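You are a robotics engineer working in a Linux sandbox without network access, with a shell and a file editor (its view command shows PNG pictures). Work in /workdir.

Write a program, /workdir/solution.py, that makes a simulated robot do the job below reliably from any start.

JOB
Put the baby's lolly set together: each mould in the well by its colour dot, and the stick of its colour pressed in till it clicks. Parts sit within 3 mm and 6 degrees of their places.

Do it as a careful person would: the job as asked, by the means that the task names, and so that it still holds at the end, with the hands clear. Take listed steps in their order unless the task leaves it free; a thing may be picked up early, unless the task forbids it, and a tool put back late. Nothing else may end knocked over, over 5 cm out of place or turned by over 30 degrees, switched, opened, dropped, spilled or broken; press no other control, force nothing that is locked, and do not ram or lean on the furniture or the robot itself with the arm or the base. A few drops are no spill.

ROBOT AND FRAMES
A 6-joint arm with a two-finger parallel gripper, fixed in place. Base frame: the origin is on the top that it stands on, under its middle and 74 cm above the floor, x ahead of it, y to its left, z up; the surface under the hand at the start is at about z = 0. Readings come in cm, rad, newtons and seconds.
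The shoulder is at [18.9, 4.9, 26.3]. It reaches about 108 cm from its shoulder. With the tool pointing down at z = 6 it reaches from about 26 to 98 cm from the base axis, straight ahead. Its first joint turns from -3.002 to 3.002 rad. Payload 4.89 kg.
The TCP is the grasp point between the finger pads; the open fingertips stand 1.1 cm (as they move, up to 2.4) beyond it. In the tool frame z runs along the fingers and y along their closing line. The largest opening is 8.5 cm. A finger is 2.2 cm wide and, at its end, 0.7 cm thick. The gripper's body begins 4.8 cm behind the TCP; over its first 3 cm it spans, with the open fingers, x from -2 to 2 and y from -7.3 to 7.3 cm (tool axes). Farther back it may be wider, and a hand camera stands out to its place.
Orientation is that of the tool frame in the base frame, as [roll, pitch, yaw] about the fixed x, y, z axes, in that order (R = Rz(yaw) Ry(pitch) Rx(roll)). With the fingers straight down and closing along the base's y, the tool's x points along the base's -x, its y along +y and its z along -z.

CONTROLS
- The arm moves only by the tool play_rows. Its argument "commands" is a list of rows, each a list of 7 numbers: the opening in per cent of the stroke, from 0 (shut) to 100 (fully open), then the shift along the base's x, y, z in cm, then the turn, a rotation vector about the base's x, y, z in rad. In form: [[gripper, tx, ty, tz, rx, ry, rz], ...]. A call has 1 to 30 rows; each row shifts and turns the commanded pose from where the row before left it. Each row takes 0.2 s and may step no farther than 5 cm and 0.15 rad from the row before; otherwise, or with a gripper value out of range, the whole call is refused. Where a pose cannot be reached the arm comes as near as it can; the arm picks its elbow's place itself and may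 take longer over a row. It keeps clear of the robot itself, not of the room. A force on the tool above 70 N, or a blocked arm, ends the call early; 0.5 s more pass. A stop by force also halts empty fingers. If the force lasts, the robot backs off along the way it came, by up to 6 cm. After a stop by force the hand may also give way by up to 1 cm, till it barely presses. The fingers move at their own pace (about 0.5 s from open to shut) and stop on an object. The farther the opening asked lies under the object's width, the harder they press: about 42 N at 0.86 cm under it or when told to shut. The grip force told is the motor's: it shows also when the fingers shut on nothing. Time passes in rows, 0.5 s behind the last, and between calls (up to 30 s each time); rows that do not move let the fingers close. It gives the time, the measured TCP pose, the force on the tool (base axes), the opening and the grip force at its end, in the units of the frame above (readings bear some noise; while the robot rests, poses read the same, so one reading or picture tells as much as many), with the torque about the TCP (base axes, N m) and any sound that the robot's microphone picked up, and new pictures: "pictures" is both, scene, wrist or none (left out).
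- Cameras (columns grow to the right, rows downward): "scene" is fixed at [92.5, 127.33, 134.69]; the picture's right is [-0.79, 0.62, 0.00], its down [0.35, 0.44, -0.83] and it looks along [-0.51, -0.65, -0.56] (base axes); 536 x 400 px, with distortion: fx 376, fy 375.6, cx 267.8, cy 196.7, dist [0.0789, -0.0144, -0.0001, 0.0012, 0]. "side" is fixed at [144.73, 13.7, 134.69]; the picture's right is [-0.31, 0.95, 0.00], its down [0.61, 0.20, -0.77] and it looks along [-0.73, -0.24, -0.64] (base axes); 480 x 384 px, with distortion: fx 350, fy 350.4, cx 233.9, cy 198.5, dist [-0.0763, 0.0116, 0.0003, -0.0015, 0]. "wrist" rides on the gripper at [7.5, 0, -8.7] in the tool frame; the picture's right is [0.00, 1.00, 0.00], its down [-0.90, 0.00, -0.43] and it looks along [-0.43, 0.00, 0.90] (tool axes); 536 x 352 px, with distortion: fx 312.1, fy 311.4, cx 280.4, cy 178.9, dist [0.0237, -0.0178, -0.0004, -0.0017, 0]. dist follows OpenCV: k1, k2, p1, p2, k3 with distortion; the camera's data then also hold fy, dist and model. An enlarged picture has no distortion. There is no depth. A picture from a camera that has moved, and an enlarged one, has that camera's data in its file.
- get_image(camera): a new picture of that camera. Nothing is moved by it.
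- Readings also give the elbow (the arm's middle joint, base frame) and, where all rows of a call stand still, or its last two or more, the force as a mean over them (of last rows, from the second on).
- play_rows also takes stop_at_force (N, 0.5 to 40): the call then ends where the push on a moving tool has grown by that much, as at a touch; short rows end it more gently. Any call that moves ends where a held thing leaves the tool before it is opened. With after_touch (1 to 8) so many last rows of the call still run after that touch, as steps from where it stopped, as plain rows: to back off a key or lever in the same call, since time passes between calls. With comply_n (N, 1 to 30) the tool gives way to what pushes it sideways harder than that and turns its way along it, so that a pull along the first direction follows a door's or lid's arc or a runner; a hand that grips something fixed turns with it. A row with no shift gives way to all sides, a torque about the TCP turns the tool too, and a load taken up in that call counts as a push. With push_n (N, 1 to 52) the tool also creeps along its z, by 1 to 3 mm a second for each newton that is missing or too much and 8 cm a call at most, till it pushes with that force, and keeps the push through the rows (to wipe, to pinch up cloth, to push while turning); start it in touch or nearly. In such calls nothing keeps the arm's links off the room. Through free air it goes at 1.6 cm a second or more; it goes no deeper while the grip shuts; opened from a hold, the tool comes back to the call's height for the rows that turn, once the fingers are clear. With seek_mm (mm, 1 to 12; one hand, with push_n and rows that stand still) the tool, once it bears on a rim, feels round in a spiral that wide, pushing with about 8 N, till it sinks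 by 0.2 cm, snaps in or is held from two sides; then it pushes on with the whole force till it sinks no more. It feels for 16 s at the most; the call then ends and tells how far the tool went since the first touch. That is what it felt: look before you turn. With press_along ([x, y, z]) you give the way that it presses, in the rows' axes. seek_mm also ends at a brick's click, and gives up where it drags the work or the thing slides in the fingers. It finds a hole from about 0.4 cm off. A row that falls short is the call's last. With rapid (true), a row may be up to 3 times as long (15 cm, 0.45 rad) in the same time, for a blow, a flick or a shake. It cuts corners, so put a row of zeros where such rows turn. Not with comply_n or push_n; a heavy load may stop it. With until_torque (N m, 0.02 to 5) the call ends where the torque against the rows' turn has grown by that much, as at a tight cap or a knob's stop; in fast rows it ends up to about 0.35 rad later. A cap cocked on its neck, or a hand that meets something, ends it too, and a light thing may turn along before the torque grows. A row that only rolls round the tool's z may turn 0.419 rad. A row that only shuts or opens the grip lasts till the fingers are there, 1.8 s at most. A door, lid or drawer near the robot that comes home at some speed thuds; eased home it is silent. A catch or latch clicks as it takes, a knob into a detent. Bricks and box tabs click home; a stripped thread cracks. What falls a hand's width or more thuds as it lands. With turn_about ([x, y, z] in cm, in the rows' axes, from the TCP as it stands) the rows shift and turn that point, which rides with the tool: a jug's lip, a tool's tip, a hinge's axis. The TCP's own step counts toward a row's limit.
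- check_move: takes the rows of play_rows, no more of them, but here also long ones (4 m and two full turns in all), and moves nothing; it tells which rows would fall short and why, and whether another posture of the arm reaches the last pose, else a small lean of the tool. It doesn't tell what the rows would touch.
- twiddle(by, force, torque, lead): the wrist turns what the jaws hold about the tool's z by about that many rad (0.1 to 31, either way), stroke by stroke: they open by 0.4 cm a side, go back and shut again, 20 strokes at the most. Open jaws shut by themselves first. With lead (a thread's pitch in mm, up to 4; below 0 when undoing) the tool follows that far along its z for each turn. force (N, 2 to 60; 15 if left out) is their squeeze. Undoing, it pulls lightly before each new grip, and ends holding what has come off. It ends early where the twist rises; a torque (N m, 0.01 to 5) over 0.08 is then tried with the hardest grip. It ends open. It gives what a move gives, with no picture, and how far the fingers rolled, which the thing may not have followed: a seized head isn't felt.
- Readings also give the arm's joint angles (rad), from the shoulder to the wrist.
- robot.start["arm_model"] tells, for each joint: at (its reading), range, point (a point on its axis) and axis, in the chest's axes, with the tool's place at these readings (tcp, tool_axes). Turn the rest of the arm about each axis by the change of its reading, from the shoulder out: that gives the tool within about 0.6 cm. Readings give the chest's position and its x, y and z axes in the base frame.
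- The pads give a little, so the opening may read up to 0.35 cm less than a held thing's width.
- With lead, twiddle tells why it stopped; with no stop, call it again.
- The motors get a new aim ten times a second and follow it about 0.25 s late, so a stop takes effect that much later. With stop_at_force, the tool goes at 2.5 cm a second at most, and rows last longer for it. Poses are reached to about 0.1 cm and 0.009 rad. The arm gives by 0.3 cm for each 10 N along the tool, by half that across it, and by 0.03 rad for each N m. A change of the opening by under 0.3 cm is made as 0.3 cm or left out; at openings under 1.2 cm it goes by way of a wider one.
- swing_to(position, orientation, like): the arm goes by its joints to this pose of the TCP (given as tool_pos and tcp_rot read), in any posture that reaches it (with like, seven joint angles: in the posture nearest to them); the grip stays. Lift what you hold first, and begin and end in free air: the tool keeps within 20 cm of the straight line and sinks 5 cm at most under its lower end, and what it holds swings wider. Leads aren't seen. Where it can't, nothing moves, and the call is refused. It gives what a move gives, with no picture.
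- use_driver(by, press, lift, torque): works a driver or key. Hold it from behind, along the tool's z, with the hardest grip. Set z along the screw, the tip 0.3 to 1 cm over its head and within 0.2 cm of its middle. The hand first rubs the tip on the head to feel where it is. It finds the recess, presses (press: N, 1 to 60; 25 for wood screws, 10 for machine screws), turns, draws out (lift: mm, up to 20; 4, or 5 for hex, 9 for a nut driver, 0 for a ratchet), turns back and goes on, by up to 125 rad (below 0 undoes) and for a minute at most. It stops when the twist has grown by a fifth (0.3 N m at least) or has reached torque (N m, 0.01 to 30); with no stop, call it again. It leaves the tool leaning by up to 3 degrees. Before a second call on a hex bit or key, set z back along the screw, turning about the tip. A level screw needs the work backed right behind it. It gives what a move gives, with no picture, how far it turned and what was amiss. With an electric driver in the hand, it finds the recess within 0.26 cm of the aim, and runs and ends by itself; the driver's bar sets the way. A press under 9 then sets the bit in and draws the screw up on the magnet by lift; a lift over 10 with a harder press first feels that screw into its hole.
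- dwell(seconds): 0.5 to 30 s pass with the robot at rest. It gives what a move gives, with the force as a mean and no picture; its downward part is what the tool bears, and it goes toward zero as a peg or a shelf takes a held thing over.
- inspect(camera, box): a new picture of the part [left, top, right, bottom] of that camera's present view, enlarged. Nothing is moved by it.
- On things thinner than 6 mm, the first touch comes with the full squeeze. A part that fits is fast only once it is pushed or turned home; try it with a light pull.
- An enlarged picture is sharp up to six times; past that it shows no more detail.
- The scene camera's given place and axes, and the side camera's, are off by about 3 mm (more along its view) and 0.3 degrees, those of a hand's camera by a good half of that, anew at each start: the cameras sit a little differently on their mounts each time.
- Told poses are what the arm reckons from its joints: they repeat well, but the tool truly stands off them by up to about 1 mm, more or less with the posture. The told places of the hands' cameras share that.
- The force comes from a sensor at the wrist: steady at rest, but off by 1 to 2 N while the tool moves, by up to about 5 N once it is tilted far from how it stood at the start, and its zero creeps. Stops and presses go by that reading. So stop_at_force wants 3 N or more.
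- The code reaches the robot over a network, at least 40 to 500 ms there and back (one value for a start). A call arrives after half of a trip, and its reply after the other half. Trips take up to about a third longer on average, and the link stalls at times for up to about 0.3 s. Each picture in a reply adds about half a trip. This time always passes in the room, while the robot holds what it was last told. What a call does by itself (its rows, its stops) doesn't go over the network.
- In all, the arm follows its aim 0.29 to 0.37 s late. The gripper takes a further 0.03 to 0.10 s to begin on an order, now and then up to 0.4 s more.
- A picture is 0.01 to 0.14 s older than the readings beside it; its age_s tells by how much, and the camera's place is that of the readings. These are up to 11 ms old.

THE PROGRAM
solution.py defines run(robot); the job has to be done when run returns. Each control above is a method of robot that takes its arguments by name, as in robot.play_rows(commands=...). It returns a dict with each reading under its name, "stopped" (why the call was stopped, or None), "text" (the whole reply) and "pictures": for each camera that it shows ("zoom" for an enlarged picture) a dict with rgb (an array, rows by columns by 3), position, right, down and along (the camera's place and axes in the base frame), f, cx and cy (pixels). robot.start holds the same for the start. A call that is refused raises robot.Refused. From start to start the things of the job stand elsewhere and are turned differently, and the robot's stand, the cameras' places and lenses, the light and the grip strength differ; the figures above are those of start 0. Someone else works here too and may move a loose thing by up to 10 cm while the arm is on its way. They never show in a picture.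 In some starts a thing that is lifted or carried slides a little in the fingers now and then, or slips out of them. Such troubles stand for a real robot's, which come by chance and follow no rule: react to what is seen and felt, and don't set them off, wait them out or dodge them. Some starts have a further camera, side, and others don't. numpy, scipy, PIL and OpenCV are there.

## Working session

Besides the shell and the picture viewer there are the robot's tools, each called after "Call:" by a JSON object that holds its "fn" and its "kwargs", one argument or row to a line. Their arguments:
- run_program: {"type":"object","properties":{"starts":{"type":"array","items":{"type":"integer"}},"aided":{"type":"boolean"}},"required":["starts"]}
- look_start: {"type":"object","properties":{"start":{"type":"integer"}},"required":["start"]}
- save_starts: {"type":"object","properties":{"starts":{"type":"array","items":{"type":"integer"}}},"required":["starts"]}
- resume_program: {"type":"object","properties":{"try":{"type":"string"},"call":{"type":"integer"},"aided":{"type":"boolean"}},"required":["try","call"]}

Start 0 reads:
time: 0.0
tool_pos: [32.75, -32.55, 33.55]
tcp_rot: [-3.14, 0.0, -3.14]
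contact_force: [0.0, -0.2, 0.2]
moment: [0.02, 0.0, 0.0]
grip_width: 8.51
grasp_force: 0.0
joint angles: [-1.206, -0.187, 0.0, 2.025, 1.84, 1.571, -1.208]
elbow: [3.81, 7.61, 68.1]
chest position: [0.01, -0.01, 26.31]
chest axes: [[1.0, 0.0, 0.0], [0.0, 1.0, 0.0], [0.0, 0.0, 1.0]]
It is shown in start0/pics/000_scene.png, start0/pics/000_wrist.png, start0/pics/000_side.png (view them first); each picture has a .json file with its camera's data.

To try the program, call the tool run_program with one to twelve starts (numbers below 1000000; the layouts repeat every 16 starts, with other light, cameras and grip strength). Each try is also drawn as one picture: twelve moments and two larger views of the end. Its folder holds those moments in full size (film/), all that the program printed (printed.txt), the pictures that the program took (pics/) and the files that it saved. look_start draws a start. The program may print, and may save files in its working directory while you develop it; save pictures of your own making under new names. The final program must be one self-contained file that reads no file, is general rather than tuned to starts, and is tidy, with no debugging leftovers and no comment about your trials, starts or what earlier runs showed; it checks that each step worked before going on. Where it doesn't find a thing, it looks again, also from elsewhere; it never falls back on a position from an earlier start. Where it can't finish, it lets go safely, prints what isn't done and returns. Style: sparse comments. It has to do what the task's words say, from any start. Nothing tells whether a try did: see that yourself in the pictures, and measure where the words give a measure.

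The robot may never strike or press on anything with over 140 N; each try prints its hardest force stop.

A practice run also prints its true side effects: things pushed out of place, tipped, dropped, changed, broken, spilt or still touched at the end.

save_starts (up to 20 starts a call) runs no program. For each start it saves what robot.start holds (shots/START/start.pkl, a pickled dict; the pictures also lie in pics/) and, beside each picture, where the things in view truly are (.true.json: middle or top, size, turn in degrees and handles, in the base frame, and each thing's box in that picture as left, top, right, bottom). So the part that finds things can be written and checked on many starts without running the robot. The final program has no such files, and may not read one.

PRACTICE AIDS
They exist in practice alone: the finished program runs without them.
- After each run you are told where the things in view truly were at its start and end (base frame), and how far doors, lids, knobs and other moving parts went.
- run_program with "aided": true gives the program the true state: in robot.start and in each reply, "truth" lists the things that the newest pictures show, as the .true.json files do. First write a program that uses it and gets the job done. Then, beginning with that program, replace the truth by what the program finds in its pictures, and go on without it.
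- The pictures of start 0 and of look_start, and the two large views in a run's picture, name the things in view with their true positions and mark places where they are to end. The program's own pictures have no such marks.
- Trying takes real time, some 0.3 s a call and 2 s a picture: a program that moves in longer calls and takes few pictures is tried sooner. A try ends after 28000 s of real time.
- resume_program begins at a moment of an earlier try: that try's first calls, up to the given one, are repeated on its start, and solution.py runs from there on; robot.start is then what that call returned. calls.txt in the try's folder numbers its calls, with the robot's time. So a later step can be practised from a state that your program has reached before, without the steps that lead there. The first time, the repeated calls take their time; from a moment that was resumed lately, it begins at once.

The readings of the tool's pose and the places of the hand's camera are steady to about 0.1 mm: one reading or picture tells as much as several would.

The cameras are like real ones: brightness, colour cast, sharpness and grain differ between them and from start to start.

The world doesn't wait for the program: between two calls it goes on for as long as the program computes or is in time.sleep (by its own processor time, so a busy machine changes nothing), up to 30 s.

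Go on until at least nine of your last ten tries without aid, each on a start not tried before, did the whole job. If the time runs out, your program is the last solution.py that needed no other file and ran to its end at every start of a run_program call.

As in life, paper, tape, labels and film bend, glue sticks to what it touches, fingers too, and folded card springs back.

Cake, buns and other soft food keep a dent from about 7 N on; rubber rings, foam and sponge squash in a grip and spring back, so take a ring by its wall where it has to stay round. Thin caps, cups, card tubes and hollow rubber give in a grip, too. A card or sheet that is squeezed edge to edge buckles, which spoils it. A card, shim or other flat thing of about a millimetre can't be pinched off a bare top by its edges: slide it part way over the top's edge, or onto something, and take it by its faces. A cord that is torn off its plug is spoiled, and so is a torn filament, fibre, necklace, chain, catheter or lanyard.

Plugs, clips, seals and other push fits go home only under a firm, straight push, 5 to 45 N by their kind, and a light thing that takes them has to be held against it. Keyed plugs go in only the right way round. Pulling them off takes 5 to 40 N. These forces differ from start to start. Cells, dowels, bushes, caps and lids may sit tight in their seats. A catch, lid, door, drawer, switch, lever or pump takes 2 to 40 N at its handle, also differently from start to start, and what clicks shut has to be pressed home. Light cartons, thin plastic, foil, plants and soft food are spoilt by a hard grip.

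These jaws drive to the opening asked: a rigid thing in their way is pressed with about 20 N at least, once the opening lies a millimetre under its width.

```bash
cd /workdir; ls -laR . | head -50; cat start0/pics/*.json; nproc; free -g; python3 -c "import cv2, numpy, scipy, PIL; print(cv2.__version__, numpy.__version__, scipy.__version__, PIL.__version__)"
```

```text
.:
total 16
drwxr-xr-x  4 agent agent 4096 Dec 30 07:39 .
drwxr-xr-x 22 root  root  4096 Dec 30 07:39 ..
drwxr-xr-x  2 agent agent 4096 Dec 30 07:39 pics
drwxr-xr-x  3 agent agent 4096 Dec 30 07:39 start0

./pics:
total 8
drwxr-xr-x 2 agent agent 4096 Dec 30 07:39 .
drwxr-xr-x 4 agent agent 4096 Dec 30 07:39 ..

./start0:
total 12
drwxr-xr-x 3 agent agent 4096 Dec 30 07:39 .
drwxr-xr-x 4 agent agent 4096 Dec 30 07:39 ..
drwxr-xr-x 2 agent agent 4096 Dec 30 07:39 pics

./start0/pics:
total 992
drwxr-xr-x 2 agent agent   4096 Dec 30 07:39 .
drwxr-xr-x 3 agent agent   4096 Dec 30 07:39 ..
-rw-r--r-- 1 agent agent    274 Jan  1  1970 000_scene.json
-rw-r--r-- 1 agent agent 398844 Jan  1  1970 000_scene.png
-rw-r--r-- 1 agent agent    274 Jan  1  1970 000_side.json
-rw-r--r-- 1 agent agent 319111 Jan  1  1970 000_side.png
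-rw-r--r-- 1 agent agent    271 Jan  1  1970 000_wrist.json
-rw-r--r-- 1 agent agent 271379 Jan  1  1970 000_wrist.png
{"position": [92.5, 127.33, 134.69], "right": [-0.785, 0.6194, 0.0], "down": [0.3476, 0.4405, -0.8277], "along": [-0.5127, -0.6498, -0.5612], "f": 376.0, "cx": 267.8, "cy": 196.7, "fy": 375.6, "dist": [0.0789, -0.0144, -0.0001, 0.0012, 0], "model": "radial", "age_s": 0.107}{"position": [144.73, 13.7, 134.69], "right": [-0.3092, 0.951, 0.0], "down": [0.6084, 0.1978, -0.7686], "along": [-0.7309, -0.2376, -0.6397], "f": 350.0, "cx": 233.9, "cy": 198.5, "fy": 350.4, "dist": [-0.0763, 0.0116, 0.0003, -0.0015, 0], "model": "radial", "age_s": 0.112}{"position": [25.27, -32.5, 42.23], "right": [0.0002, 1.0, -0.0006], "down": [0.9033, 0.0002, 0.4289], "along": [0.4289, -0.0006, -0.9033], "f": 312.1, "cx": 280.4, "cy": 178.9, "fy": 311.4, "dist": [0.0237, -0.0178, -0.0004, -0.0017, 0], "model": "radial", "age_s": 0.1}2
               total        used        free      shared  buff/cache   available
Mem:               3           0           3           0           0           3
Swap:              0           0           0
4.12.0 2.3.5 1.16.1 12.3.0
```

View /workdir/start0/pics/000_scene.png

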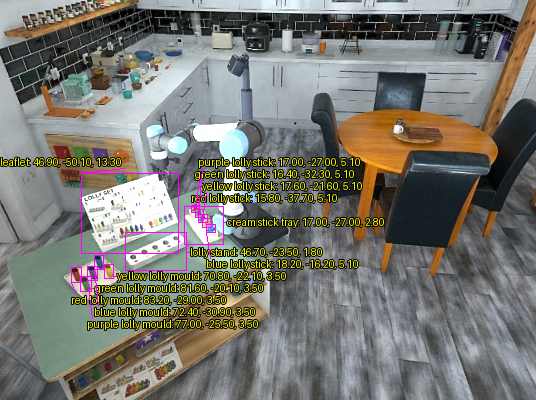

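View /workdir/start0/pics/000_wrist.png

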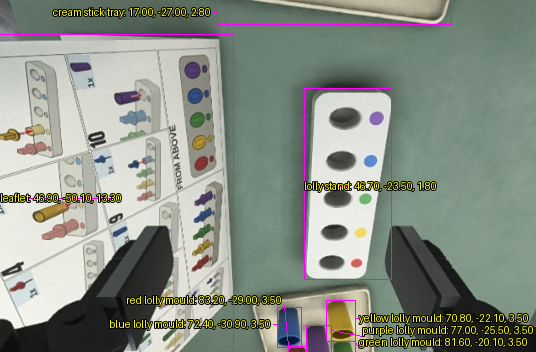

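View /workdir/start0/pics/000_side.png

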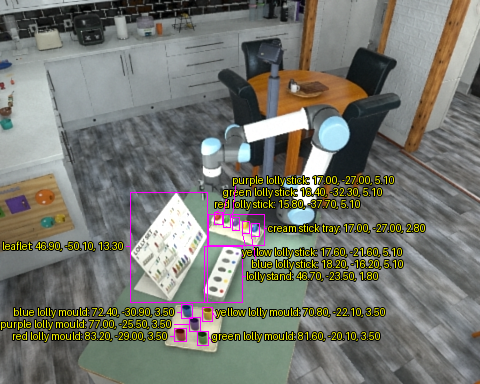

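Call:
{"fn": "save_starts", "kwargs": {
  "starts": [0,1,2,3,4,5,6,7,8,9,10,11,12,13,14,15]
}}

```text
shots/0: start.pkl, pics/000_scene.true.json, pics/000_wrist.true.json, pics/000_side.true.json
shots/1: start.pkl, pics/000_scene.true.json, pics/000_wrist.true.json, pics/000_side.true.json
shots/2: start.pkl, pics/000_scene.true.json, pics/000_wrist.true.json, pics/000_side.true.json
shots/3: start.pkl, pics/000_scene.true.json, pics/000_wrist.true.json, pics/000_side.true.json
shots/4: start.pkl, pics/000_scene.true.json, pics/000_wrist.true.json, pics/000_side.true.json
shots/5: start.pkl, pics/000_scene.true.json, pics/000_wrist.true.json, pics/000_side.true.json
shots/6: start.pkl, pics/000_scene.true.json, pics/000_wrist.true.json, pics/000_side.true.json
shots/7: start.pkl, pics/000_scene.true.json, pics/000_wrist.true.json, pics/000_side.true.json
shots/8: start.pkl, pics/000_scene.true.json, pics/000_wrist.true.json, pics/000_side.true.json
shots/9: start.pkl, pics/000_scene.true.json, pics/000_wrist.true.json, pics/000_side.true.json
shots/10: start.pkl, pics/000_scene.true.json, pics/000_wrist.true.json, pics/000_side.true.json
shots/11: start.pkl, pics/000_scene.true.json, pics/000_wrist.true.json, pics/000_side.true.json
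shots/12: start.pkl, pics/000_scene.true.json, pics/000_wrist.true.json, pics/000_side.true.json
shots/13: start.pkl, pics/000_scene.true.json, pics/000_wrist.true.json, pics/000_side.true.json
shots/14: start.pkl, pics/000_scene.true.json, pics/000_wrist.true.json, pics/000_side.true.json
shots/15: start.pkl, pics/000_scene.true.json, pics/000_wrist.true.json, pics/000_side.true.json
```

```bash
cd /workdir; ls shots/0 shots/0/pics; cat shots/0/pics/000_scene.true.json; echo; cat shots/0/pics/000_wrist.true.json | head -c 1500; python3 -c "
import pickle
s=pickle.load(open('shots/0/start.pkl','rb'))
for k,v in s.items():
    if k=='pictures':
        for c,p in v.items(): print(c,{a:(b if a!='rgb' else b.shape) for a,b in p.items()})
    else: print(k,v)
"
```

```text
shots/0:
pics
start.pkl

shots/0/pics:
000_scene.json
000_scene.png
000_scene.true.json
000_side.json
000_side.png
000_side.true.json
000_wrist.json
000_wrist.png
000_wrist.true.json
{"time_s": 0.0, "things": [{"name": "lolly stand", "centre": [46.7, -23.5, 1.8], "size": [29.5, 9.5, 3.6], "yaw": 180.0, "tilt": 0, "foot_top_z": [0.0, 3.6], "box": [125, 232, 186, 270]}, {"name": "red lolly mould", "centre": [83.2, -29.0, 3.5], "size": [2.7, 4.0, 6.2], "yaw": -170.0, "tilt": 0, "foot_top_z": [0.4, 6.6], "box": [71, 267, 81, 282]}, {"name": "yellow lolly mould", "centre": [70.8, -22.1, 3.5], "size": [2.7, 4.0, 6.2], "yaw": -170.0, "tilt": 0, "foot_top_z": [0.4, 6.6], "box": [104, 264, 113, 278]}, {"name": "green lolly mould", "centre": [81.6, -20.1, 3.5], "size": [2.7, 4.0, 6.2], "yaw": -170.0, "tilt": 0, "foot_top_z": [0.4, 6.6], "box": [80, 276, 91, 291]}, {"name": "blue lolly mould", "centre": [72.4, -30.9, 3.5], "size": [2.7, 4.0, 6.2], "yaw": -170.0, "tilt": 0, "foot_top_z": [0.4, 6.6], "box": [94, 255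, 103, 269]}, {"name": "purple lolly mould", "centre": [77.0, -25.5, 3.5], "size": [2.7, 4.0, 6.2], "yaw": -170.0, "tilt": 0, "foot_top_z": [0.4, 6.6], "box": [87, 266, 97, 280]}, {"name": "red lolly stick", "centre": [15.8, -37.7, 5.1], "size": [3.5, 4.9, 8.2], "yaw": -96.0, "tilt": 0, "foot_top_z": [1.0, 9.2], "box": [191, 205, 199, 212]}, {"name": "yellow lolly stick", "centre": [17.6, -21.6, 5.1], "size": [3.5, 4.9, 8.2], "yaw": -96.0, "tilt": 0, "foot_top_z": [1.0, 9.2], "box": [202, 218, 211, 227]}, {"name": "green lolly stick", "centre": [16.4, -32.3, 5.1], "size": [3.5, 4.9, 8.2], "yaw": -96.0, "tilt": 0, "foot_top_z": [1.0, 9.2], "box": [195, 209, 203, 217]}, {"name": "blue lolly stick", "centre": [18.2, -16.2, 5.1], "size": [3.5, 4.9, 8.2], "yaw": -96.0, "tilt": 0, "foot_top_z": [1.0, 9.2], "box": [206, 224, 215, 232]}, {"name": "purple lolly stick", "centre": [17.0, -27.0, 5.1], "size": [3.5, 4.9, 8.2], "yaw": -96.0, "tilt": 0, "foot_top_z": [1.0, 9.2], "box": [198, 214, 207, 222]}, {"name": "leaflet", "centre": [46.9, -50.1, 13.3], "size": [42.0, 19.3, 26.5], "yaw": 179.0, "tilt": 0, "foot_top_z": [0.0, 26.5], "box": [81, 173, 178, 253]}, {"name": "cream stick tray", "centre": [17.0, -27.0, 2.8], "size": [12.0, 28.5, 5.6], "yaw": 174.0, "tilt": 0, "foot_top_z": [0.0, 5.6], "box": [184, 206, 223, 244]}]}
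{"time_s": 0.0, "things": [{"name": "lolly stand", "centre": [46.7, -23.5, 1.8], "size": [29.5, 9.5, 3.6], "yaw": 180.0, "tilt": 0, "foot_top_z": [0.0, 3.6], "box": [304, 88, 391, 279]}, {"name": "red lolly mould", "centre": [83.2, -29.0, 3.5], "size": [2.7, 4.0, 6.2], "yaw": -170.0, "tilt": 0, "foot_top_z": [0.4, 6.6], "box": [288, 346, 307, 362]}, {"name": "yellow lolly mould", "centre": [70.8, -22.1, 3.5], "size": [2.7, 4.0, 6.2], "yaw": -170.0, "tilt": 0, "foot_top_z": [0.4, 6.6], "box": [326, 300, 355, 341]}, {"name": "green lolly mould", "centre": [81.6, -20.1, 3.5], "size": [2.7, 4.0, 6.2], "yaw": -170.0, "tilt": 0, "foot_top_z": [0.4, 6.6], "box": [333, 341, 355, 362]}, {"name": "blue lolly mould", "centre": [72.4, -30.9, 3.5], "size": [2.7, 4.0, 6.2], "yaw": -170.0, "tilt": 0, "foot_top_z": [0.4, 6.6], "box": [277, 307, 301, 347]}, {"name": "purple lolly mould", "centre": [77.0, -25.5, 3.5], "size": [2.7, 4.0, 6.2], "yaw": -170.0, "tilt": 0, "foot_top_z": [0.4, 6.6], "box": [306, 325, 331, 362]}, {"name": "red lolly stick", "centre": [15.8, -37.7, 5.1], "size": [3.5, 4.9, 8.2], "yaw": -96.0, "tilt": 0, "foot_top_z": [1.0, 9.2]}, {"name": "yellow lolly stick", "centre": [17.6, -21.6, 5.1], "size": [3.5, 4.9, 8.2], "yaw": -96.0, "tilt": 0, "foot_top_z": [1.0, 9.2]}, {"name": "green lolly stick", "centre": [16.4, -32.3, 5.1], "size": [3.5, 4.9, 8.2], "yaw": -96.0, "tilt": 0, "foot_top_z": [1.0, 9.2]}, {"name": "blue lolly stick", "centre": [18.2, -16.2, 5.1], "size": [3stopped None
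text time: 0.0
tool_pos: [32.75, -32.55, 33.55]
tcp_rot: [-3.14, 0.0, -3.14]
contact_force: [0.0, -0.2, 0.2]
moment: [0.02, 0.0, 0.0]
grip_width: 8.51
grasp_force: 0.0
joint angles: [-1.206, -0.187, 0.0, 2.025, 1.84, 1.571, -1.208]
elbow: [3.81, 7.61, 68.1]
chest position: [0.01, -0.01, 26.31]
chest axes: [[1.0, 0.0, 0.0], [0.0, 1.0, 0.0], [0.0, 0.0, 1.0]]
time 0.0
tool_pos [32.75, -32.55, 33.55]
tcp_rot [-3.14, 0.0, -3.14]
contact_force [0.0, -0.2, 0.2]
moment [0.02, 0.0, 0.0]
grip_width 8.51
grasp_force 0.0
joint angles [-1.206, -0.187, 0.0, 2.025, 1.84, 1.571, -1.208]
elbow [3.81, 7.61, 68.1]
chest position [0.01, -0.01, 26.31]
chest axes [[1.0, 0.0, 0.0], [0.0, 1.0, 0.0], [0.0, 0.0, 1.0]]
scene {'position': array([ 92.5 , 127.33, 134.69]), 'right': array([-0.785 ,  0.6194,  0.    ]), 'down': array([ 0.3476,  0.4405, -0.8277]), 'along': array([-0.5127, -0.6498, -0.5612]), 'f': 376.0, 'cx': 267.8, 'cy': 196.7, 'fy': 375.6, 'dist': array([ 0.0789, -0.0144, -0.0001,  0.0012,  0.    ]), 'model': 'radial', 'age_s': 0.107, 'rgb': (400, 536, 3)}
wrist {'position': array([ 25.27, -32.5 ,  42.23]), 'right': array([ 2.e-04,  1.e+00, -6.e-04]), 'down': array([9.033e-01, 2.000e-04, 4.289e-01]), 'along': array([ 4.289e-01, -6.000e-04, -9.033e-01]), 'f': 312.1, 'cx': 280.4, 'cy': 178.9, 'fy': 311.4, 'dist': array([ 0.0237, -0.0178, -0.0004, -0.0017,  0.    ]), 'model': 'radial', 'age_s': 0.1, 'rgb': (352, 536, 3)}
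side {'position': array([144.73,  13.7 , 134.69]), 'right': array([-0.3092,  0.951 ,  0.    ]), 'down': array([ 0.6084,  0.1978, -0.7686]), 'along': array([-0.7309, -0.2376, -0.6397]), 'f': 350.0, 'cx': 233.9, 'cy': 198.5, 'fy': 350.4, 'dist': array([-0.0763,  0.0116,  0.0003, -0.0015,  0.    ]), 'model': 'radial', 'age_s': 0.112, 'rgb': (384, 480, 3)}
arm_model {'at': [-1.2062, -0.18727, 0.0, 2.02493, 1.83905, 1.57149, -1.20724], 'range': [[-2.96706, 2.96706], [-1.65806, 1.95477], [0.0, 0.0], [0.03491, 2.86234], [-1.15192, 4.76475], [-2.96706, 2.96706], [-3.05433, 3.05433]], 'point': [[6.0, 0.0, 0.0], [18.89, 4.92, 0.0], [18.89, 4.92, 0.0], [3.83, 7.65, 41.76], [17.31, -27.68, 31.43], [29.18, -23.16, 31.43], [32.74, -32.52, 21.44]], 'axis': [[0.0, 0.0, 1.0], [0.9343, 0.3565, 0.0], [0.0, 0.0, 0.0], [0.9343, 0.3565, 0.0], [-0.9343, -0.3565, 0.0], [-0.3565, 0.9343, -0.0015], [-0.0001, -0.0017, -1.0]], 'slides': [False, False, False, False, False, False, False], 'tcp': [32.74, -32.54, 7.24], 'tool_axes': [[-1.0, -0.001, 0.0001], [-0.001, 1.0, -0.0017], [-0.0001, -0.0017, -1.0]]}
```

```bash
cd /workdir; python3 -c "
import json,pickle
for i in range(16):
    s=pickle.load(open(f'shots/{i}/start.pkl','rb'))
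    print('==',i,s['tool_pos'],s['tcp_rot'],list(s['pictures']), s['chest position'], s['joint angles'], s['pictures']['scene']['position'], s['pictures']['wrist']['f'], s['pictures']['wrist']['rgb'].shape)
    t=json.load(open(f'shots/{i}/pics/000_scene.true.json'))
    for th in t['things']:
        print('  ',th['name'],th['centre'],th['size'],th['yaw'],th['tilt'],th['foot_top_z'], {k:v for k,v in th.items() if k not in ('name','centre','size','yaw','tilt','foot_top_z','box')})
"
python3 -c "
from PIL import Image
for cam in ['wrist','scene']:
  ims=[Image.open(f'/workdir/shots/{i}/pics/000_{cam}.png') for i in range(16)]
  W=max(i.size[0] for i in ims);H=max(i.size[1] for i in ims)
  for h in range(2):
    m=Image.new('RGB',(W*3,H*3))
    for k,im in enumerate(ims[h*8:h*8+8]): m.paste(im,((k%3)*W,(k//3)*H))
    m.save(f'/tmp/{cam}{h}.png')
"
```

```text
== 0 [32.75, -32.55, 33.55] [-3.14, 0.0, -3.14] ['scene', 'wrist', 'side'] [0.01, -0.01, 26.31] [-1.206, -0.187, 0.0, 2.025, 1.84, 1.571, -1.208] [ 92.5  127.33 134.69] 312.1 (352, 536, 3)
   lolly stand [46.7, -23.5, 1.8] [29.5, 9.5, 3.6] 180.0 0 [0.0, 3.6] {}
   red lolly mould [83.2, -29.0, 3.5] [2.7, 4.0, 6.2] -170.0 0 [0.4, 6.6] {}
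   yellow lolly mould [70.8, -22.1, 3.5] [2.7, 4.0, 6.2] -170.0 0 [0.4, 6.6] {}
   green lolly mould [81.6, -20.1, 3.5] [2.7, 4.0, 6.2] -170.0 0 [0.4, 6.6] {}
   blue lolly mould [72.4, -30.9, 3.5] [2.7, 4.0, 6.2] -170.0 0 [0.4, 6.6] {}
   purple lolly mould [77.0, -25.5, 3.5] [2.7, 4.0, 6.2] -170.0 0 [0.4, 6.6] {}
   red lolly stick [15.8, -37.7, 5.1] [3.5, 4.9, 8.2] -96.0 0 [1.0, 9.2] {}
   yellow lolly stick [17.6, -21.6, 5.1] [3.5, 4.9, 8.2] -96.0 0 [1.0, 9.2] {}
   green lolly stick [16.4, -32.3, 5.1] [3.5, 4.9, 8.2] -96.0 0 [1.0, 9.2] {}
   blue lolly stick [18.2, -16.2, 5.1] [3.5, 4.9, 8.2] -96.0 0 [1.0, 9.2] {}
   purple lolly stick [17.0, -27.0, 5.1] [3.5, 4.9, 8.2] -96.0 0 [1.0, 9.2] {}
   leaflet [46.9, -50.1, 13.3] [42.0, 19.3, 26.5] 179.0 0 [0.0, 26.5] {}
   cream stick tray [17.0, -27.0, 2.8] [12.0, 28.5, 5.6] 174.0 0 [0.0, 5.6] {}
== 1 [46.6, 36.59, 32.08] [-3.141, 0.0, -3.142] ['scene', 'wrist', 'side'] [-0.02, 0.01, 26.3] [0.485, 0.134, 0.0, 1.751, 1.885, 1.571, 0.487] [-20.84 119.92 103.1 ] 312.1 (352, 536, 3)
   lolly stand [41.8, 9.1, 1.8] [29.5, 9.5, 3.6] -130.0 0 [0.0, 3.6] {}
   red lolly mould [75.8, 26.1, 3.5] [2.7, 4.0, 6.2] -143.0 0 [0.4, 6.6] {}
   yellow lolly mould [61.6, 26.6, 3.5] [2.7, 4.0, 6.2] -143.0 0 [0.4, 6.6] {}
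   green lolly mould [70.3, 33.3, 3.5] [2.7, 4.0, 6.2] -143.0 0 [0.4, 6.6] {}
   blue lolly mould [67.0, 19.4, 3.5] [2.7, 4.0, 6.2] -143.0 0 [0.4, 6.6] {}
   purple lolly mould [68.7, 26.4, 3.5] [2.7, 4.0, 6.2] -143.0 0 [0.4, 6.6] {}
   red lolly stick [34.0, -25.5, 5.1] [3.5, 4.9, 8.2] -42.0 0 [1.0, 9.2] {}
   yellow lolly stick [22.0, -14.7, 5.1] [3.5, 4.9, 8.2] -42.0 0 [1.0, 9.2] {}
   green lolly stick [30.0, -21.9, 5.1] [3.5, 4.9, 8.2] -42.0 0 [1.0, 9.2] {}
   blue lolly stick [18.0, -11.0, 5.1] [3.5, 4.9, 8.2] -42.0 0 [1.0, 9.2] {}
   purple lolly stick [26.0, -18.3, 5.1] [3.5, 4.9, 8.2] -42.0 0 [1.0, 9.2] {}
   cream mould tray [68.7, 26.4, 0.7] [19.0, 21.0, 1.4] -143.0 0 [0.0, 1.4] {}
== 2 [50.02, -12.41, 33.84] [3.14, 0.0, -3.141] ['scene', 'wrist', 'side'] [-0.01, -0.02, 26.31] [-0.572, -0.094, 0.0, 1.937, 1.841, 1.571, -0.572] [ 80.97 106.54  90.91] 312.1 (352, 536, 3)
   lolly stand [50.3, -26.2, 1.8] [29.5, 9.5, 3.6] 176.0 0 [0.0, 3.6] {}
   red lolly mould [87.3, -34.7, 3.5] [2.7, 4.0, 6.2] -172.0 0 [0.4, 6.6] {}
   yellow lolly mould [75.1, -27.4, 3.5] [2.7, 4.0, 6.2] -172.0 0 [0.4, 6.6] {}
   green lolly mould [86.0, -25.8, 3.5] [2.7, 4.0, 6.2] -172.0 0 [0.4, 6.6] {}
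   blue lolly mould [76.4, -36.3, 3.5] [2.7, 4.0, 6.2] -172.0 0 [0.4, 6.6] {}
   purple lolly mould [81.2, -31.0, 3.5] [2.7, 4.0, 6.2] -172.0 0 [0.4, 6.6] {}
   red lolly stick [22.1, -41.3, 5.1] [3.5, 4.9, 8.2] -92.0 0 [1.0, 9.2] {}
   yellow lolly stick [22.6, -25.1, 5.1] [3.5, 4.9, 8.2] -92.0 0 [1.0, 9.2] {}
   green lolly stick [22.2, -35.9, 5.1] [3.5, 4.9, 8.2] -92.0 0 [1.0, 9.2] {}
   blue lolly stick [22.7, -19.7, 5.1] [3.5, 4.9, 8.2] -92.0 0 [1.0, 9.2] {}
   purple lolly stick [22.4, -30.5, 5.1] [3.5, 4.9, 8.2] -92.0 0 [1.0, 9.2] {}
== 3 [51.06, -10.84, 31.09] [-3.141, 0.002, -3.14] ['scene', 'wrist', 'side'] [-0.01, -0.01, 26.3] [-0.531, -0.058, 0.0, 1.979, 1.922, 1.571, -0.531] [ 78.58  67.92 152.24] 312.1 (352, 536, 3)
   lolly stand [49.3, -19.2, 1.8] [29.5, 9.5, 3.6] -161.0 0 [0.0, 3.6] {}
   red lolly mould [84.9, -21.5, 3.5] [2.7, 4.0, 6.2] -168.0 0 [0.4, 6.6] {}
   yellow lolly mould [72.3, -15.0, 3.5] [2.7, 4.0, 6.2] -168.0 0 [0.4, 6.6] {}
   green lolly mould [83.0, -12.7, 3.5] [2.7, 4.0, 6.2] -168.0 0 [0.4, 6.6] {}
   blue lolly mould [74.2, -23.8, 3.5] [2.7, 4.0, 6.2] -168.0 0 [0.4, 6.6] {}
   purple lolly mould [78.6, -18.2, 3.5] [2.7, 4.0, 6.2] -168.0 0 [0.4, 6.6] {}
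   red lolly stick [18.5, -34.4, 5.1] [3.5, 4.9, 8.2] -102.0 0 [1.0, 9.2] {}
   yellow lolly stick [21.8, -18.5, 5.1] [3.5, 4.9, 8.2] -102.0 0 [1.0, 9.2] {}
   green lolly stick [19.6, -29.1, 5.1] [3.5, 4.9, 8.2] -102.0 0 [1.0, 9.2] {}
   blue lolly stick [22.9, -13.2, 5.1] [3.5, 4.9, 8.2] -102.0 0 [1.0, 9.2] {}
   purple lolly stick [20.7, -23.8, 5.1] [3.5, 4.9, 8.2] -102.0 0 [1.0, 9.2] {}
   leaflet [50.2, -46.4, 13.3] [42.0, 19.3, 26.5] 180.0 0 [0.0, 26.5] {}
   cream mould tray [78.6, -18.2, 0.7] [19.0, 21.0, 1.4] -168.0 0 [0.0, 1.4] {}
   cream stick tray [20.7, -23.8, 2.8] [12.0, 28.5, 5.6] 168.0 0 [0.0, 5.6] {}
== 4 [42.25, -18.84, 31.62] [-3.14, 0.0, 3.141] ['scene', 'wrist', 'side'] [-0.0, 0.01, 26.3] [-0.813, -0.208, 0.0, 2.091, 1.885, 1.573, -0.813] [ 85.45 192.1  150.17] 312.1 (352, 536, 3)
   lolly stand [47.5, -20.7, 1.8] [29.5, 9.5, 3.6] 159.0 0 [0.0, 3.6] {}
   red lolly mould [82.0, -31.4, 3.5] [2.7, 4.0, 6.2] 180.0 0 [0.4, 6.6] {}
   yellow lolly mould [71.0, -22.3, 3.5] [2.7, 4.0, 6.2] 180.0 0 [0.4, 6.6] {}
   green lolly mould [82.0, -22.4, 3.5] [2.7, 4.0, 6.2] 180.0 0 [0.4, 6.6] {}
   blue lolly mould [71.0, -31.3, 3.5] [2.7, 4.0, 6.2] 180.0 0 [0.4, 6.6] {}
   purple lolly mould [76.5, -26.9, 3.5] [2.7, 4.0, 6.2] 180.0 0 [0.4, 6.6] {}
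   red lolly stick [18.1, -38.7, 5.1] [3.5, 4.9, 8.2] -91.0 0 [1.0, 9.2] {}
   yellow lolly stick [18.5, -22.5, 5.1] [3.5, 4.9, 8.2] -91.0 0 [1.0, 9.2] {}
   green lolly stick [18.3, -33.3, 5.1] [3.5, 4.9, 8.2] -91.0 0 [1.0, 9.2] {}
   blue lolly stick [18.6, -17.1, 5.1] [3.5, 4.9, 8.2] -91.0 0 [1.0, 9.2] {}
   purple lolly stick [18.4, -27.9, 5.1] [3.5, 4.9, 8.2] -91.0 0 [1.0, 9.2] {}
   leaflet [46.7, -50.0, 13.3] [42.0, 19.3, 26.5] 180.0 0 [0.0, 26.5] {}
   cream stick tray [18.4, -27.9, 2.8] [12.0, 28.5, 5.6] 179.0 0 [0.0, 5.6] {}
== 5 [39.01, -27.91, 35.53] [-3.141, 0.0, -3.141] ['scene', 'wrist', 'side'] [0.01, 0.01, 26.32] [-1.018, -0.169, 0.0, 1.958, 1.789, 1.571, -1.018] [93.6  91.57 91.62] 312.1 (352, 536, 3)
   lolly stand [46.1, -22.0, 1.8] [29.5, 9.5, 3.6] 178.0 0 [0.0, 3.6] {}
   red lolly mould [83.8, -31.7, 3.5] [2.7, 4.0, 6.2] 170.0 0 [0.4, 6.6] {}
   yellow lolly mould [74.4, -21.0, 3.5] [2.7, 4.0, 6.2] 170.0 0 [0.4, 6.6] {}
   green lolly mould [85.3, -22.8, 3.5] [2.7, 4.0, 6.2] 170.0 0 [0.4, 6.6] {}
   blue lolly mould [72.9, -29.8, 3.5] [2.7, 4.0, 6.2] 170.0 0 [0.4, 6.6] {}
   purple lolly mould [79.1, -26.3, 3.5] [2.7, 4.0, 6.2] 170.0 0 [0.4, 6.6] {}
   red lolly stick [16.7, -38.2, 5.1] [3.5, 4.9, 8.2] -98.0 0 [1.0, 9.2] {}
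   yellow lolly stick [19.0, -22.2, 5.1] [3.5, 4.9, 8.2] -98.0 0 [1.0, 9.2] {}
   green lolly stick [17.5, -32.9, 5.1] [3.5, 4.9, 8.2] -98.0 0 [1.0, 9.2] {}
   blue lolly stick [19.8, -16.8, 5.1] [3.5, 4.9, 8.2] -98.0 0 [1.0, 9.2] {}
   purple lolly stick [18.3, -27.5, 5.1] [3.5, 4.9, 8.2] -98.0 0 [1.0, 9.2] {}
   leaflet [46.7, -50.0, 13.3] [42.0, 19.3, 26.5] 180.0 0 [0.0, 26.5] {}
   cream stick tray [18.3, -27.5, 2.8] [12.0, 28.5, 5.6] 172.0 0 [0.0, 5.6] {}
== 6 [43.74, -31.79, 34.73] [-3.138, 0.001, -3.14] ['scene', 'wrist', 'side'] [-0.03, -0.02, 26.31] [-0.974, -0.012, 0.0, 1.84, 1.829, 1.573, -0.976] [132.3   39.49 146.64] 312.1 (352, 536, 3)
   lolly stand [46.7, -23.5, 1.8] [29.5, 9.5, 3.6] 180.0 0 [0.0, 3.6] {}
   red lolly mould [82.8, -30.5, 3.5] [2.7, 4.0, 6.2] -176.0 0 [0.4, 6.6] {}
   yellow lolly mould [71.2, -22.4, 3.5] [2.7, 4.0, 6.2] -176.0 0 [0.4, 6.6] {}
   green lolly mould [82.1, -21.5, 3.5] [2.7, 4.0, 6.2] -176.0 0 [0.4, 6.6] {}
   blue lolly mould [71.9, -31.3, 3.5] [2.7, 4.0, 6.2] -176.0 0 [0.4, 6.6] {}
   purple lolly mould [77.0, -26.4, 3.5] [2.7, 4.0, 6.2] -176.0 0 [0.4, 6.6] {}
   red lolly stick [17.8, -37.9, 5.1] [3.5, 4.9, 8.2] -90.0 0 [1.0, 9.2] {}
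   yellow lolly stick [17.8, -21.7, 5.1] [3.5, 4.9, 8.2] -90.0 0 [1.0, 9.2] {}
   green lolly stick [17.8, -32.5, 5.1] [3.5, 4.9, 8.2] -90.0 0 [1.0, 9.2] {}
   blue lolly stick [17.8, -16.3, 5.1] [3.5, 4.9, 8.2] -90.0 0 [1.0, 9.2] {}
   purple lolly stick [17.8, -27.1, 5.1] [3.5, 4.9, 8.2] -90.0 0 [1.0, 9.2] {}
   leaflet [46.7, -50.0, 13.3] [42.0, 19.3, 26.5] 180.0 0 [0.0, 26.5] {}
   cream stick tray [17.8, -27.1, 2.8] [12.0, 28.5, 5.6] -180.0 0 [0.0, 5.6] {}
== 7 [47.71, -11.79, 29.28] [3.142, 0.0, 3.142] ['scene', 'wrist', 'side'] [0.01, -0.02, 26.32] [-0.59, -0.119, 0.0, 2.082, 1.965, 1.571, -0.59] [ 60.44 166.81 131.07] 312.1 (352, 536, 3)
   lolly stand [46.5, -22.7, 1.8] [29.5, 9.5, 3.6] -179.0 0 [0.0, 3.6] {}
   red lolly mould [83.1, -31.4, 3.5] [2.7, 4.0, 6.2] -176.0 0 [0.4, 6.6] {}
   yellow lolly mould [71.4, -23.2, 3.5] [2.7, 4.0, 6.2] -176.0 0 [0.4, 6.6] {}
   green lolly mould [82.4, -22.4, 3.5] [2.7, 4.0, 6.2] -176.0 0 [0.4, 6.6] {}
   blue lolly mould [72.1, -32.2, 3.5] [2.7, 4.0, 6.2] -176.0 0 [0.4, 6.6] {}
   purple lolly mould [77.2, -27.3, 3.5] [2.7, 4.0, 6.2] -176.0 0 [0.4, 6.6] {}
   red lolly stick [19.7, -38.8, 5.1] [3.5, 4.9, 8.2] -90.0 0 [1.0, 9.2] {}
   yellow lolly stick [19.7, -22.6, 5.1] [3.5, 4.9, 8.2] -90.0 0 [1.0, 9.2] {}
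   green lolly stick [19.7, -33.4, 5.1] [3.5, 4.9, 8.2] -90.0 0 [1.0, 9.2] {}
   blue lolly stick [19.7, -17.2, 5.1] [3.5, 4.9, 8.2] -90.0 0 [1.0, 9.2] {}
   purple lolly stick [19.7, -28.0, 5.1] [3.5, 4.9, 8.2] -90.0 0 [1.0, 9.2] {}
   cream stick tray [19.7, -28.0, 2.8] [12.0, 28.5, 5.6] 180.0 0 [0.0, 5.6] {}
   leaflet [46.7, -50.0, 13.3] [42.0, 19.3, 26.5] 180.0 0 [0.0, 26.5] {}
   cream mould tray [77.2, -27.3, 0.7] [19.0, 21.0, 1.4] -176.0 0 [0.0, 1.4] {}
== 8 [41.17, -37.03, 26.13] [-3.142, 0.0, 3.14] ['scene', 'wrist', 'side'] [0.02, -0.02, 26.29] [-1.077, 0.108, 0.0, 1.946, 2.053, 1.571, -1.075] [ 98.46 140.41  98.93] 312.1 (352, 536, 3)
   lolly stand [45.9, -22.9, 1.8] [29.5, 9.5, 3.6] -165.0 0 [0.0, 3.6] {}
   red lolly mould [81.4, -28.0, 3.5] [2.7, 4.0, 6.2] -180.0 0 [0.4, 6.6] {}
   yellow lolly mould [70.3, -19.1, 3.5] [2.7, 4.0, 6.2] -180.0 0 [0.4, 6.6] {}
   green lolly mould [81.3, -19.0, 3.5] [2.7, 4.0, 6.2] -180.0 0 [0.4, 6.6] {}
   blue lolly mould [70.4, -28.1, 3.5] [2.7, 4.0, 6.2] -180.0 0 [0.4, 6.6] {}
   purple lolly mould [75.8, -23.5, 3.5] [2.7, 4.0, 6.2] -180.0 0 [0.4, 6.6] {}
   red lolly stick [19.7, -38.8, 5.1] [3.5, 4.9, 8.2] -90.0 0 [1.0, 9.2] {}
   yellow lolly stick [19.7, -22.6, 5.1] [3.5, 4.9, 8.2] -90.0 0 [1.0, 9.2] {}
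   green lolly stick [19.7, -33.4, 5.1] [3.5, 4.9, 8.2] -90.0 0 [1.0, 9.2] {}
   blue lolly stick [19.7, -17.2, 5.1] [3.5, 4.9, 8.2] -90.0 0 [1.0, 9.2] {}
   purple lolly stick [19.7, -28.0, 5.1] [3.5, 4.9, 8.2] -90.0 0 [1.0, 9.2] {}
   leaflet [46.7, -50.0, 13.3] [42.0, 19.3, 26.5] 180.0 0 [0.0, 26.5] {}
   cream stick tray [19.7, -28.0, 2.8] [12.0, 28.5, 5.6] 180.0 0 [0.0, 5.6] {}
== 9 [43.02, 20.12, 31.66] [-3.141, 0.0, -3.14] ['scene', 'wrist', 'side'] [0.01, 0.01, 26.3] [0.175, -0.173, 0.0, 2.063, 1.89, 1.571, 0.173] [ 12.74 101.86 120.31] 312.1 (352, 536, 3)
   lolly stand [44.6, 6.4, 1.8] [29.5, 9.5, 3.6] -135.0 0 [0.0, 3.6] {}
   red lolly mould [73.6, 26.2, 3.5] [2.7, 4.0, 6.2] -135.0 0 [0.4, 6.6] {}
   yellow lolly mould [59.4, 24.8, 3.5] [2.7, 4.0, 6.2] -135.0 0 [0.4, 6.6] {}
   green lolly mould [67.2, 32.6, 3.5] [2.7, 4.0, 6.2] -135.0 0 [0.4, 6.6] {}
   blue lolly mould [65.8, 18.4, 3.5] [2.7, 4.0, 6.2] -135.0 0 [0.4, 6.6] {}
   purple lolly mould [66.5, 25.5, 3.5] [2.7, 4.0, 6.2] -135.0 0 [0.4, 6.6] {}
   red lolly stick [34.4, -25.0, 5.1] [3.5, 4.9, 8.2] -52.0 0 [1.0, 9.2] {}
   yellow lolly stick [24.3, -12.3, 5.1] [3.5, 4.9, 8.2] -52.0 0 [1.0, 9.2] {}
   green lolly stick [31.0, -20.8, 5.1] [3.5, 4.9, 8.2] -52.0 0 [1.0, 9.2] {}
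   blue lolly stick [20.9, -8.1, 5.1] [3.5, 4.9, 8.2] -52.0 0 [1.0, 9.2] {}
   purple lolly stick [27.7, -16.6, 5.1] [3.5, 4.9, 8.2] -52.0 0 [1.0, 9.2] {}
   cream mould tray [66.5, 25.5, 0.7] [19.0, 21.0, 1.4] -135.0 0 [0.0, 1.4] {}
   leaflet [63.7, -12.2, 13.3] [42.0, 19.3, 26.5] -135.0 0 [0.0, 26.5] {}
== 10 [11.55, -57.05, 27.99] [-3.141, 0.0, -3.141] ['scene', 'wrist', 'side'] [-0.0, -0.0, 26.29] [-1.71, 0.23, 0.0, 1.747, 1.976, 1.571, -1.71] [108.93  50.33 100.27] 312.1 (352, 536, 3)
   lolly stand [49.8, -25.3, 1.8] [29.5, 9.5, 3.6] -169.0 0 [0.0, 3.6] {}
   red lolly mould [86.1, -33.1, 3.5] [2.7, 4.0, 6.2] -174.0 0 [0.4, 6.6] {}
   yellow lolly mould [74.3, -25.2, 3.5] [2.7, 4.0, 6.2] -174.0 0 [0.4, 6.6] {}
   green lolly mould [85.2, -24.2, 3.5] [2.7, 4.0, 6.2] -174.0 0 [0.4, 6.6] {}
   blue lolly mould [75.2, -34.2, 3.5] [2.7, 4.0, 6.2] -174.0 0 [0.4, 6.6] {}
   purple lolly mould [80.2, -29.2, 3.5] [2.7, 4.0, 6.2] -174.0 0 [0.4, 6.6] {}
   red lolly stick [21.9, -42.4, 5.1] [3.5, 4.9, 8.2] -96.0 0 [1.0, 9.2] {}
   yellow lolly stick [23.5, -26.3, 5.1] [3.5, 4.9, 8.2] -96.0 0 [1.0, 9.2] {}
   green lolly stick [22.4, -37.0, 5.1] [3.5, 4.9, 8.2] -96.0 0 [1.0, 9.2] {}
   blue lolly stick [24.0, -20.9, 5.1] [3.5, 4.9, 8.2] -96.0 0 [1.0, 9.2] {}
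   purple lolly stick [22.9, -31.6, 5.1] [3.5, 4.9, 8.2] -96.0 0 [1.0, 9.2] {}
   cream stick tray [22.9, -31.6, 2.8] [12.0, 28.5, 5.6] 174.0 0 [0.0, 5.6] {}
   leaflet [50.2, -53.5, 13.3] [42.0, 19.3, 26.5] 180.0 0 [0.0, 26.5] {}
== 11 [44.53, -41.33, 30.39] [-3.142, 0.0, -3.142] ['scene', 'wrist', 'side'] [-0.01, 0.0, 26.31] [-1.059, 0.19, 0.0, 1.73, 1.92, 1.571, -1.059] [143.18  75.81  99.9 ] 312.1 (352, 536, 3)
   lolly stand [49.8, -19.6, 1.8] [29.5, 9.5, 3.6] -179.0 0 [0.0, 3.6] {}
   red lolly mould [88.7, -24.5, 3.5] [2.7, 4.0, 6.2] -171.0 0 [0.4, 6.6] {}
   yellow lolly mould [76.4, -17.4, 3.5] [2.7, 4.0, 6.2] -171.0 0 [0.4, 6.6] {}
   green lolly mould [87.2, -15.6, 3.5] [2.7, 4.0, 6.2] -171.0 0 [0.4, 6.6] {}
   blue lolly mould [77.8, -26.3, 3.5] [2.7, 4.0, 6.2] -171.0 0 [0.4, 6.6] {}
   purple lolly mould [82.5, -20.9, 3.5] [2.7, 4.0, 6.2] -171.0 0 [0.4, 6.6] {}
   red lolly stick [23.2, -35.3, 5.1] [3.5, 4.9, 8.2] -90.0 0 [1.0, 9.2] {}
   yellow lolly stick [23.2, -19.1, 5.1] [3.5, 4.9, 8.2] -90.0 0 [1.0, 9.2] {}
   green lolly stick [23.2, -29.9, 5.1] [3.5, 4.9, 8.2] -90.0 0 [1.0, 9.2] {}
   blue lolly stick [23.2, -13.7, 5.1] [3.5, 4.9, 8.2] -90.0 0 [1.0, 9.2] {}
   purple lolly stick [23.2, -24.5, 5.1] [3.5, 4.9, 8.2] -90.0 0 [1.0, 9.2] {}
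   leaflet [50.2, -46.4, 13.3] [42.0, 19.3, 26.5] 180.0 0 [0.0, 26.5] {}
   cream stick tray [23.2, -24.5, 2.8] [12.0, 28.5, 5.6] 180.0 0 [0.0, 5.6] {}
== 12 [26.52, -43.4, 28.82] [-3.141, 0.0, 3.141] ['scene', 'wrist', 'side'] [0.01, -0.01, 26.29] [-1.412, 0.005, 0.0, 1.979, 1.984, 1.571, -1.412] [ 74.   144.14 143.93] 312.1 (352, 536, 3)
   lolly stand [49.7, -23.8, 1.8] [29.5, 9.5, 3.6] -175.0 0 [0.0, 3.6] {}
   red lolly mould [86.7, -33.3, 3.5] [2.7, 4.0, 6.2] -170.0 0 [0.4, 6.6] {}
   yellow lolly mould [74.3, -26.4, 3.5] [2.7, 4.0, 6.2] -170.0 0 [0.4, 6.6] {}
   green lolly mould [85.1, -24.5, 3.5] [2.7, 4.0, 6.2] -170.0 0 [0.4, 6.6] {}
   blue lolly mould [75.9, -35.3, 3.5] [2.7, 4.0, 6.2] -170.0 0 [0.4, 6.6] {}
   purple lolly mould [80.5, -29.9, 3.5] [2.7, 4.0, 6.2] -170.0 0 [0.4, 6.6] {}
   red lolly stick [19.3, -41.1, 5.1] [3.5, 4.9, 8.2] -101.0 0 [1.0, 9.2] {}
   yellow lolly stick [22.4, -25.2, 5.1] [3.5, 4.9, 8.2] -101.0 0 [1.0, 9.2] {}
   green lolly stick [20.3, -35.8, 5.1] [3.5, 4.9, 8.2] -101.0 0 [1.0, 9.2] {}
   blue lolly stick [23.4, -19.9, 5.1] [3.5, 4.9, 8.2] -101.0 0 [1.0, 9.2] {}
   purple lolly stick [21.3, -30.5, 5.1] [3.5, 4.9, 8.2] -101.0 0 [1.0, 9.2] {}
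   cream stick tray [21.3, -30.5, 2.8] [12.0, 28.5, 5.6] 169.0 0 [0.0, 5.6] {}
   leaflet [50.2, -53.5, 13.3] [42.0, 19.3, 26.5] 180.0 0 [0.0, 26.5] {}
== 13 [14.04, -43.94, 26.3] [-3.141, 0.0, 3.141] ['scene', 'wrist', 'side'] [0.03, -0.01, 26.3] [-1.695, -0.049, 0.0, 2.103, 2.054, 1.571, -1.695] [139.65  37.58 129.87] 312.1 (352, 536, 3)
   lolly stand [46.7, -23.5, 1.8] [29.5, 9.5, 3.6] 180.0 0 [0.0, 3.6] {}
   red lolly mould [81.4, -28.3, 3.5] [2.7, 4.0, 6.2] -178.0 0 [0.4, 6.6] {}
   yellow lolly mould [70.0, -19.8, 3.5] [2.7, 4.0, 6.2] -178.0 0 [0.4, 6.6] {}
   green lolly mould [81.0, -19.3, 3.5] [2.7, 4.0, 6.2] -178.0 0 [0.4, 6.6] {}
   blue lolly mould [70.4, -28.7, 3.5] [2.7, 4.0, 6.2] -178.0 0 [0.4, 6.6] {}
   purple lolly mould [75.7, -24.0, 3.5] [2.7, 4.0, 6.2] -178.0 0 [0.4, 6.6] {}
   red lolly stick [16.7, -38.6, 5.1] [3.5, 4.9, 8.2] -94.0 0 [1.0, 9.2] {}
   yellow lolly stick [17.9, -22.4, 5.1] [3.5, 4.9, 8.2] -94.0 0 [1.0, 9.2] {}
   green lolly stick [17.1, -33.2, 5.1] [3.5, 4.9, 8.2] -94.0 0 [1.0, 9.2] {}
   blue lolly stick [18.3, -17.1, 5.1] [3.5, 4.9, 8.2] -94.0 0 [1.0, 9.2] {}
   purple lolly stick [17.5, -27.8, 5.1] [3.5, 4.9, 8.2] -94.0 0 [1.0, 9.2] {}
   cream stick tray [17.5, -27.8, 2.8] [12.0, 28.5, 5.6] 176.0 0 [0.0, 5.6] {}
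   leaflet [46.7, -50.0, 13.3] [42.0, 19.3, 26.5] 180.0 0 [0.0, 26.5] {}
== 14 [23.59, -39.61, 28.77] [-3.142, 0.0, -3.141] ['scene', 'wrist', 'side'] [0.01, 0.01, 26.3] [-1.466, -0.113, 0.0, 2.091, 1.979, 1.571, -1.468] [131.22  46.82 142.39] 312.1 (352, 536, 3)
   lolly stand [46.7, -23.5, 1.8] [29.5, 9.5, 3.6] 180.0 0 [0.0, 3.6] {}
   red lolly mould [81.8, -29.0, 3.5] [2.7, 4.0, 6.2] -177.0 0 [0.4, 6.6] {}
   yellow lolly mould [70.3, -20.7, 3.5] [2.7, 4.0, 6.2] -177.0 0 [0.4, 6.6] {}
   green lolly mould [81.3, -20.0, 3.5] [2.7, 4.0, 6.2] -177.0 0 [0.4, 6.6] {}
   blue lolly mould [70.8, -29.7, 3.5] [2.7, 4.0, 6.2] -177.0 0 [0.4, 6.6] {}
   purple lolly mould [76.1, -24.9, 3.5] [2.7, 4.0, 6.2] -177.0 0 [0.4, 6.6] {}
   red lolly stick [19.7, -38.8, 5.1] [3.5, 4.9, 8.2] -90.0 0 [1.0, 9.2] {}
   yellow lolly stick [19.7, -22.6, 5.1] [3.5, 4.9, 8.2] -90.0 0 [1.0, 9.2] {}
   green lolly stick [19.7, -33.4, 5.1] [3.5, 4.9, 8.2] -90.0 0 [1.0, 9.2] {}
   blue lolly stick [19.7, -17.2, 5.1] [3.5, 4.9, 8.2] -90.0 0 [1.0, 9.2] {}
   purple lolly stick [19.7, -28.0, 5.1] [3.5, 4.9, 8.2] -90.0 0 [1.0, 9.2] {}
   cream stick tray [19.7, -28.0, 2.8] [12.0, 28.5, 5.6] 180.0 0 [0.0, 5.6] {}
   leaflet [46.7, -50.0, 13.3] [42.0, 19.3, 26.5] 180.0 0 [0.0, 26.5] {}
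== 15 [49.83, 0.85, 25.91] [3.14, 0.0, -3.142] ['scene', 'wrist', 'side'] [0.01, -0.01, 26.29] [-0.291, -0.065, 0.0, 2.129, 2.063, 1.571, -0.291] [82.39 99.11 97.23] 312.1 (352, 536, 3)
   lolly stand [46.5, -23.2, 1.8] [29.5, 9.5, 3.6] -177.0 0 [0.0, 3.6] {}
   red lolly mould [81.2, -30.0, 3.5] [2.7, 4.0, 6.2] 180.0 0 [0.4, 6.6] {}
   yellow lolly mould [70.2, -21.0, 3.5] [2.7, 4.0, 6.2] 180.0 0 [0.4, 6.6] {}
   green lolly mould [81.2, -21.0, 3.5] [2.7, 4.0, 6.2] 180.0 0 [0.4, 6.6] {}
   blue lolly mould [70.2, -30.0, 3.5] [2.7, 4.0, 6.2] 180.0 0 [0.4, 6.6] {}
   purple lolly mould [75.7, -25.5, 3.5] [2.7, 4.0, 6.2] 180.0 0 [0.4, 6.6] {}
   red lolly stick [14.3, -37.5, 5.1] [3.5, 4.9, 8.2] -106.0 0 [1.0, 9.2] {}
   yellow lolly stick [18.7, -21.9, 5.1] [3.5, 4.9, 8.2] -106.0 0 [1.0, 9.2] {}
   green lolly stick [15.8, -32.3, 5.1] [3.5, 4.9, 8.2] -106.0 0 [1.0, 9.2] {}
   blue lolly stick [20.2, -16.7, 5.1] [3.5, 4.9, 8.2] -106.0 0 [1.0, 9.2] {}
   purple lolly stick [17.2, -27.1, 5.1] [3.5, 4.9, 8.2] -106.0 0 [1.0, 9.2] {}
   cream mould tray [75.7, -25.5, 0.7] [19.0, 21.0, 1.4] 180.0 0 [0.0, 1.4] {}
```

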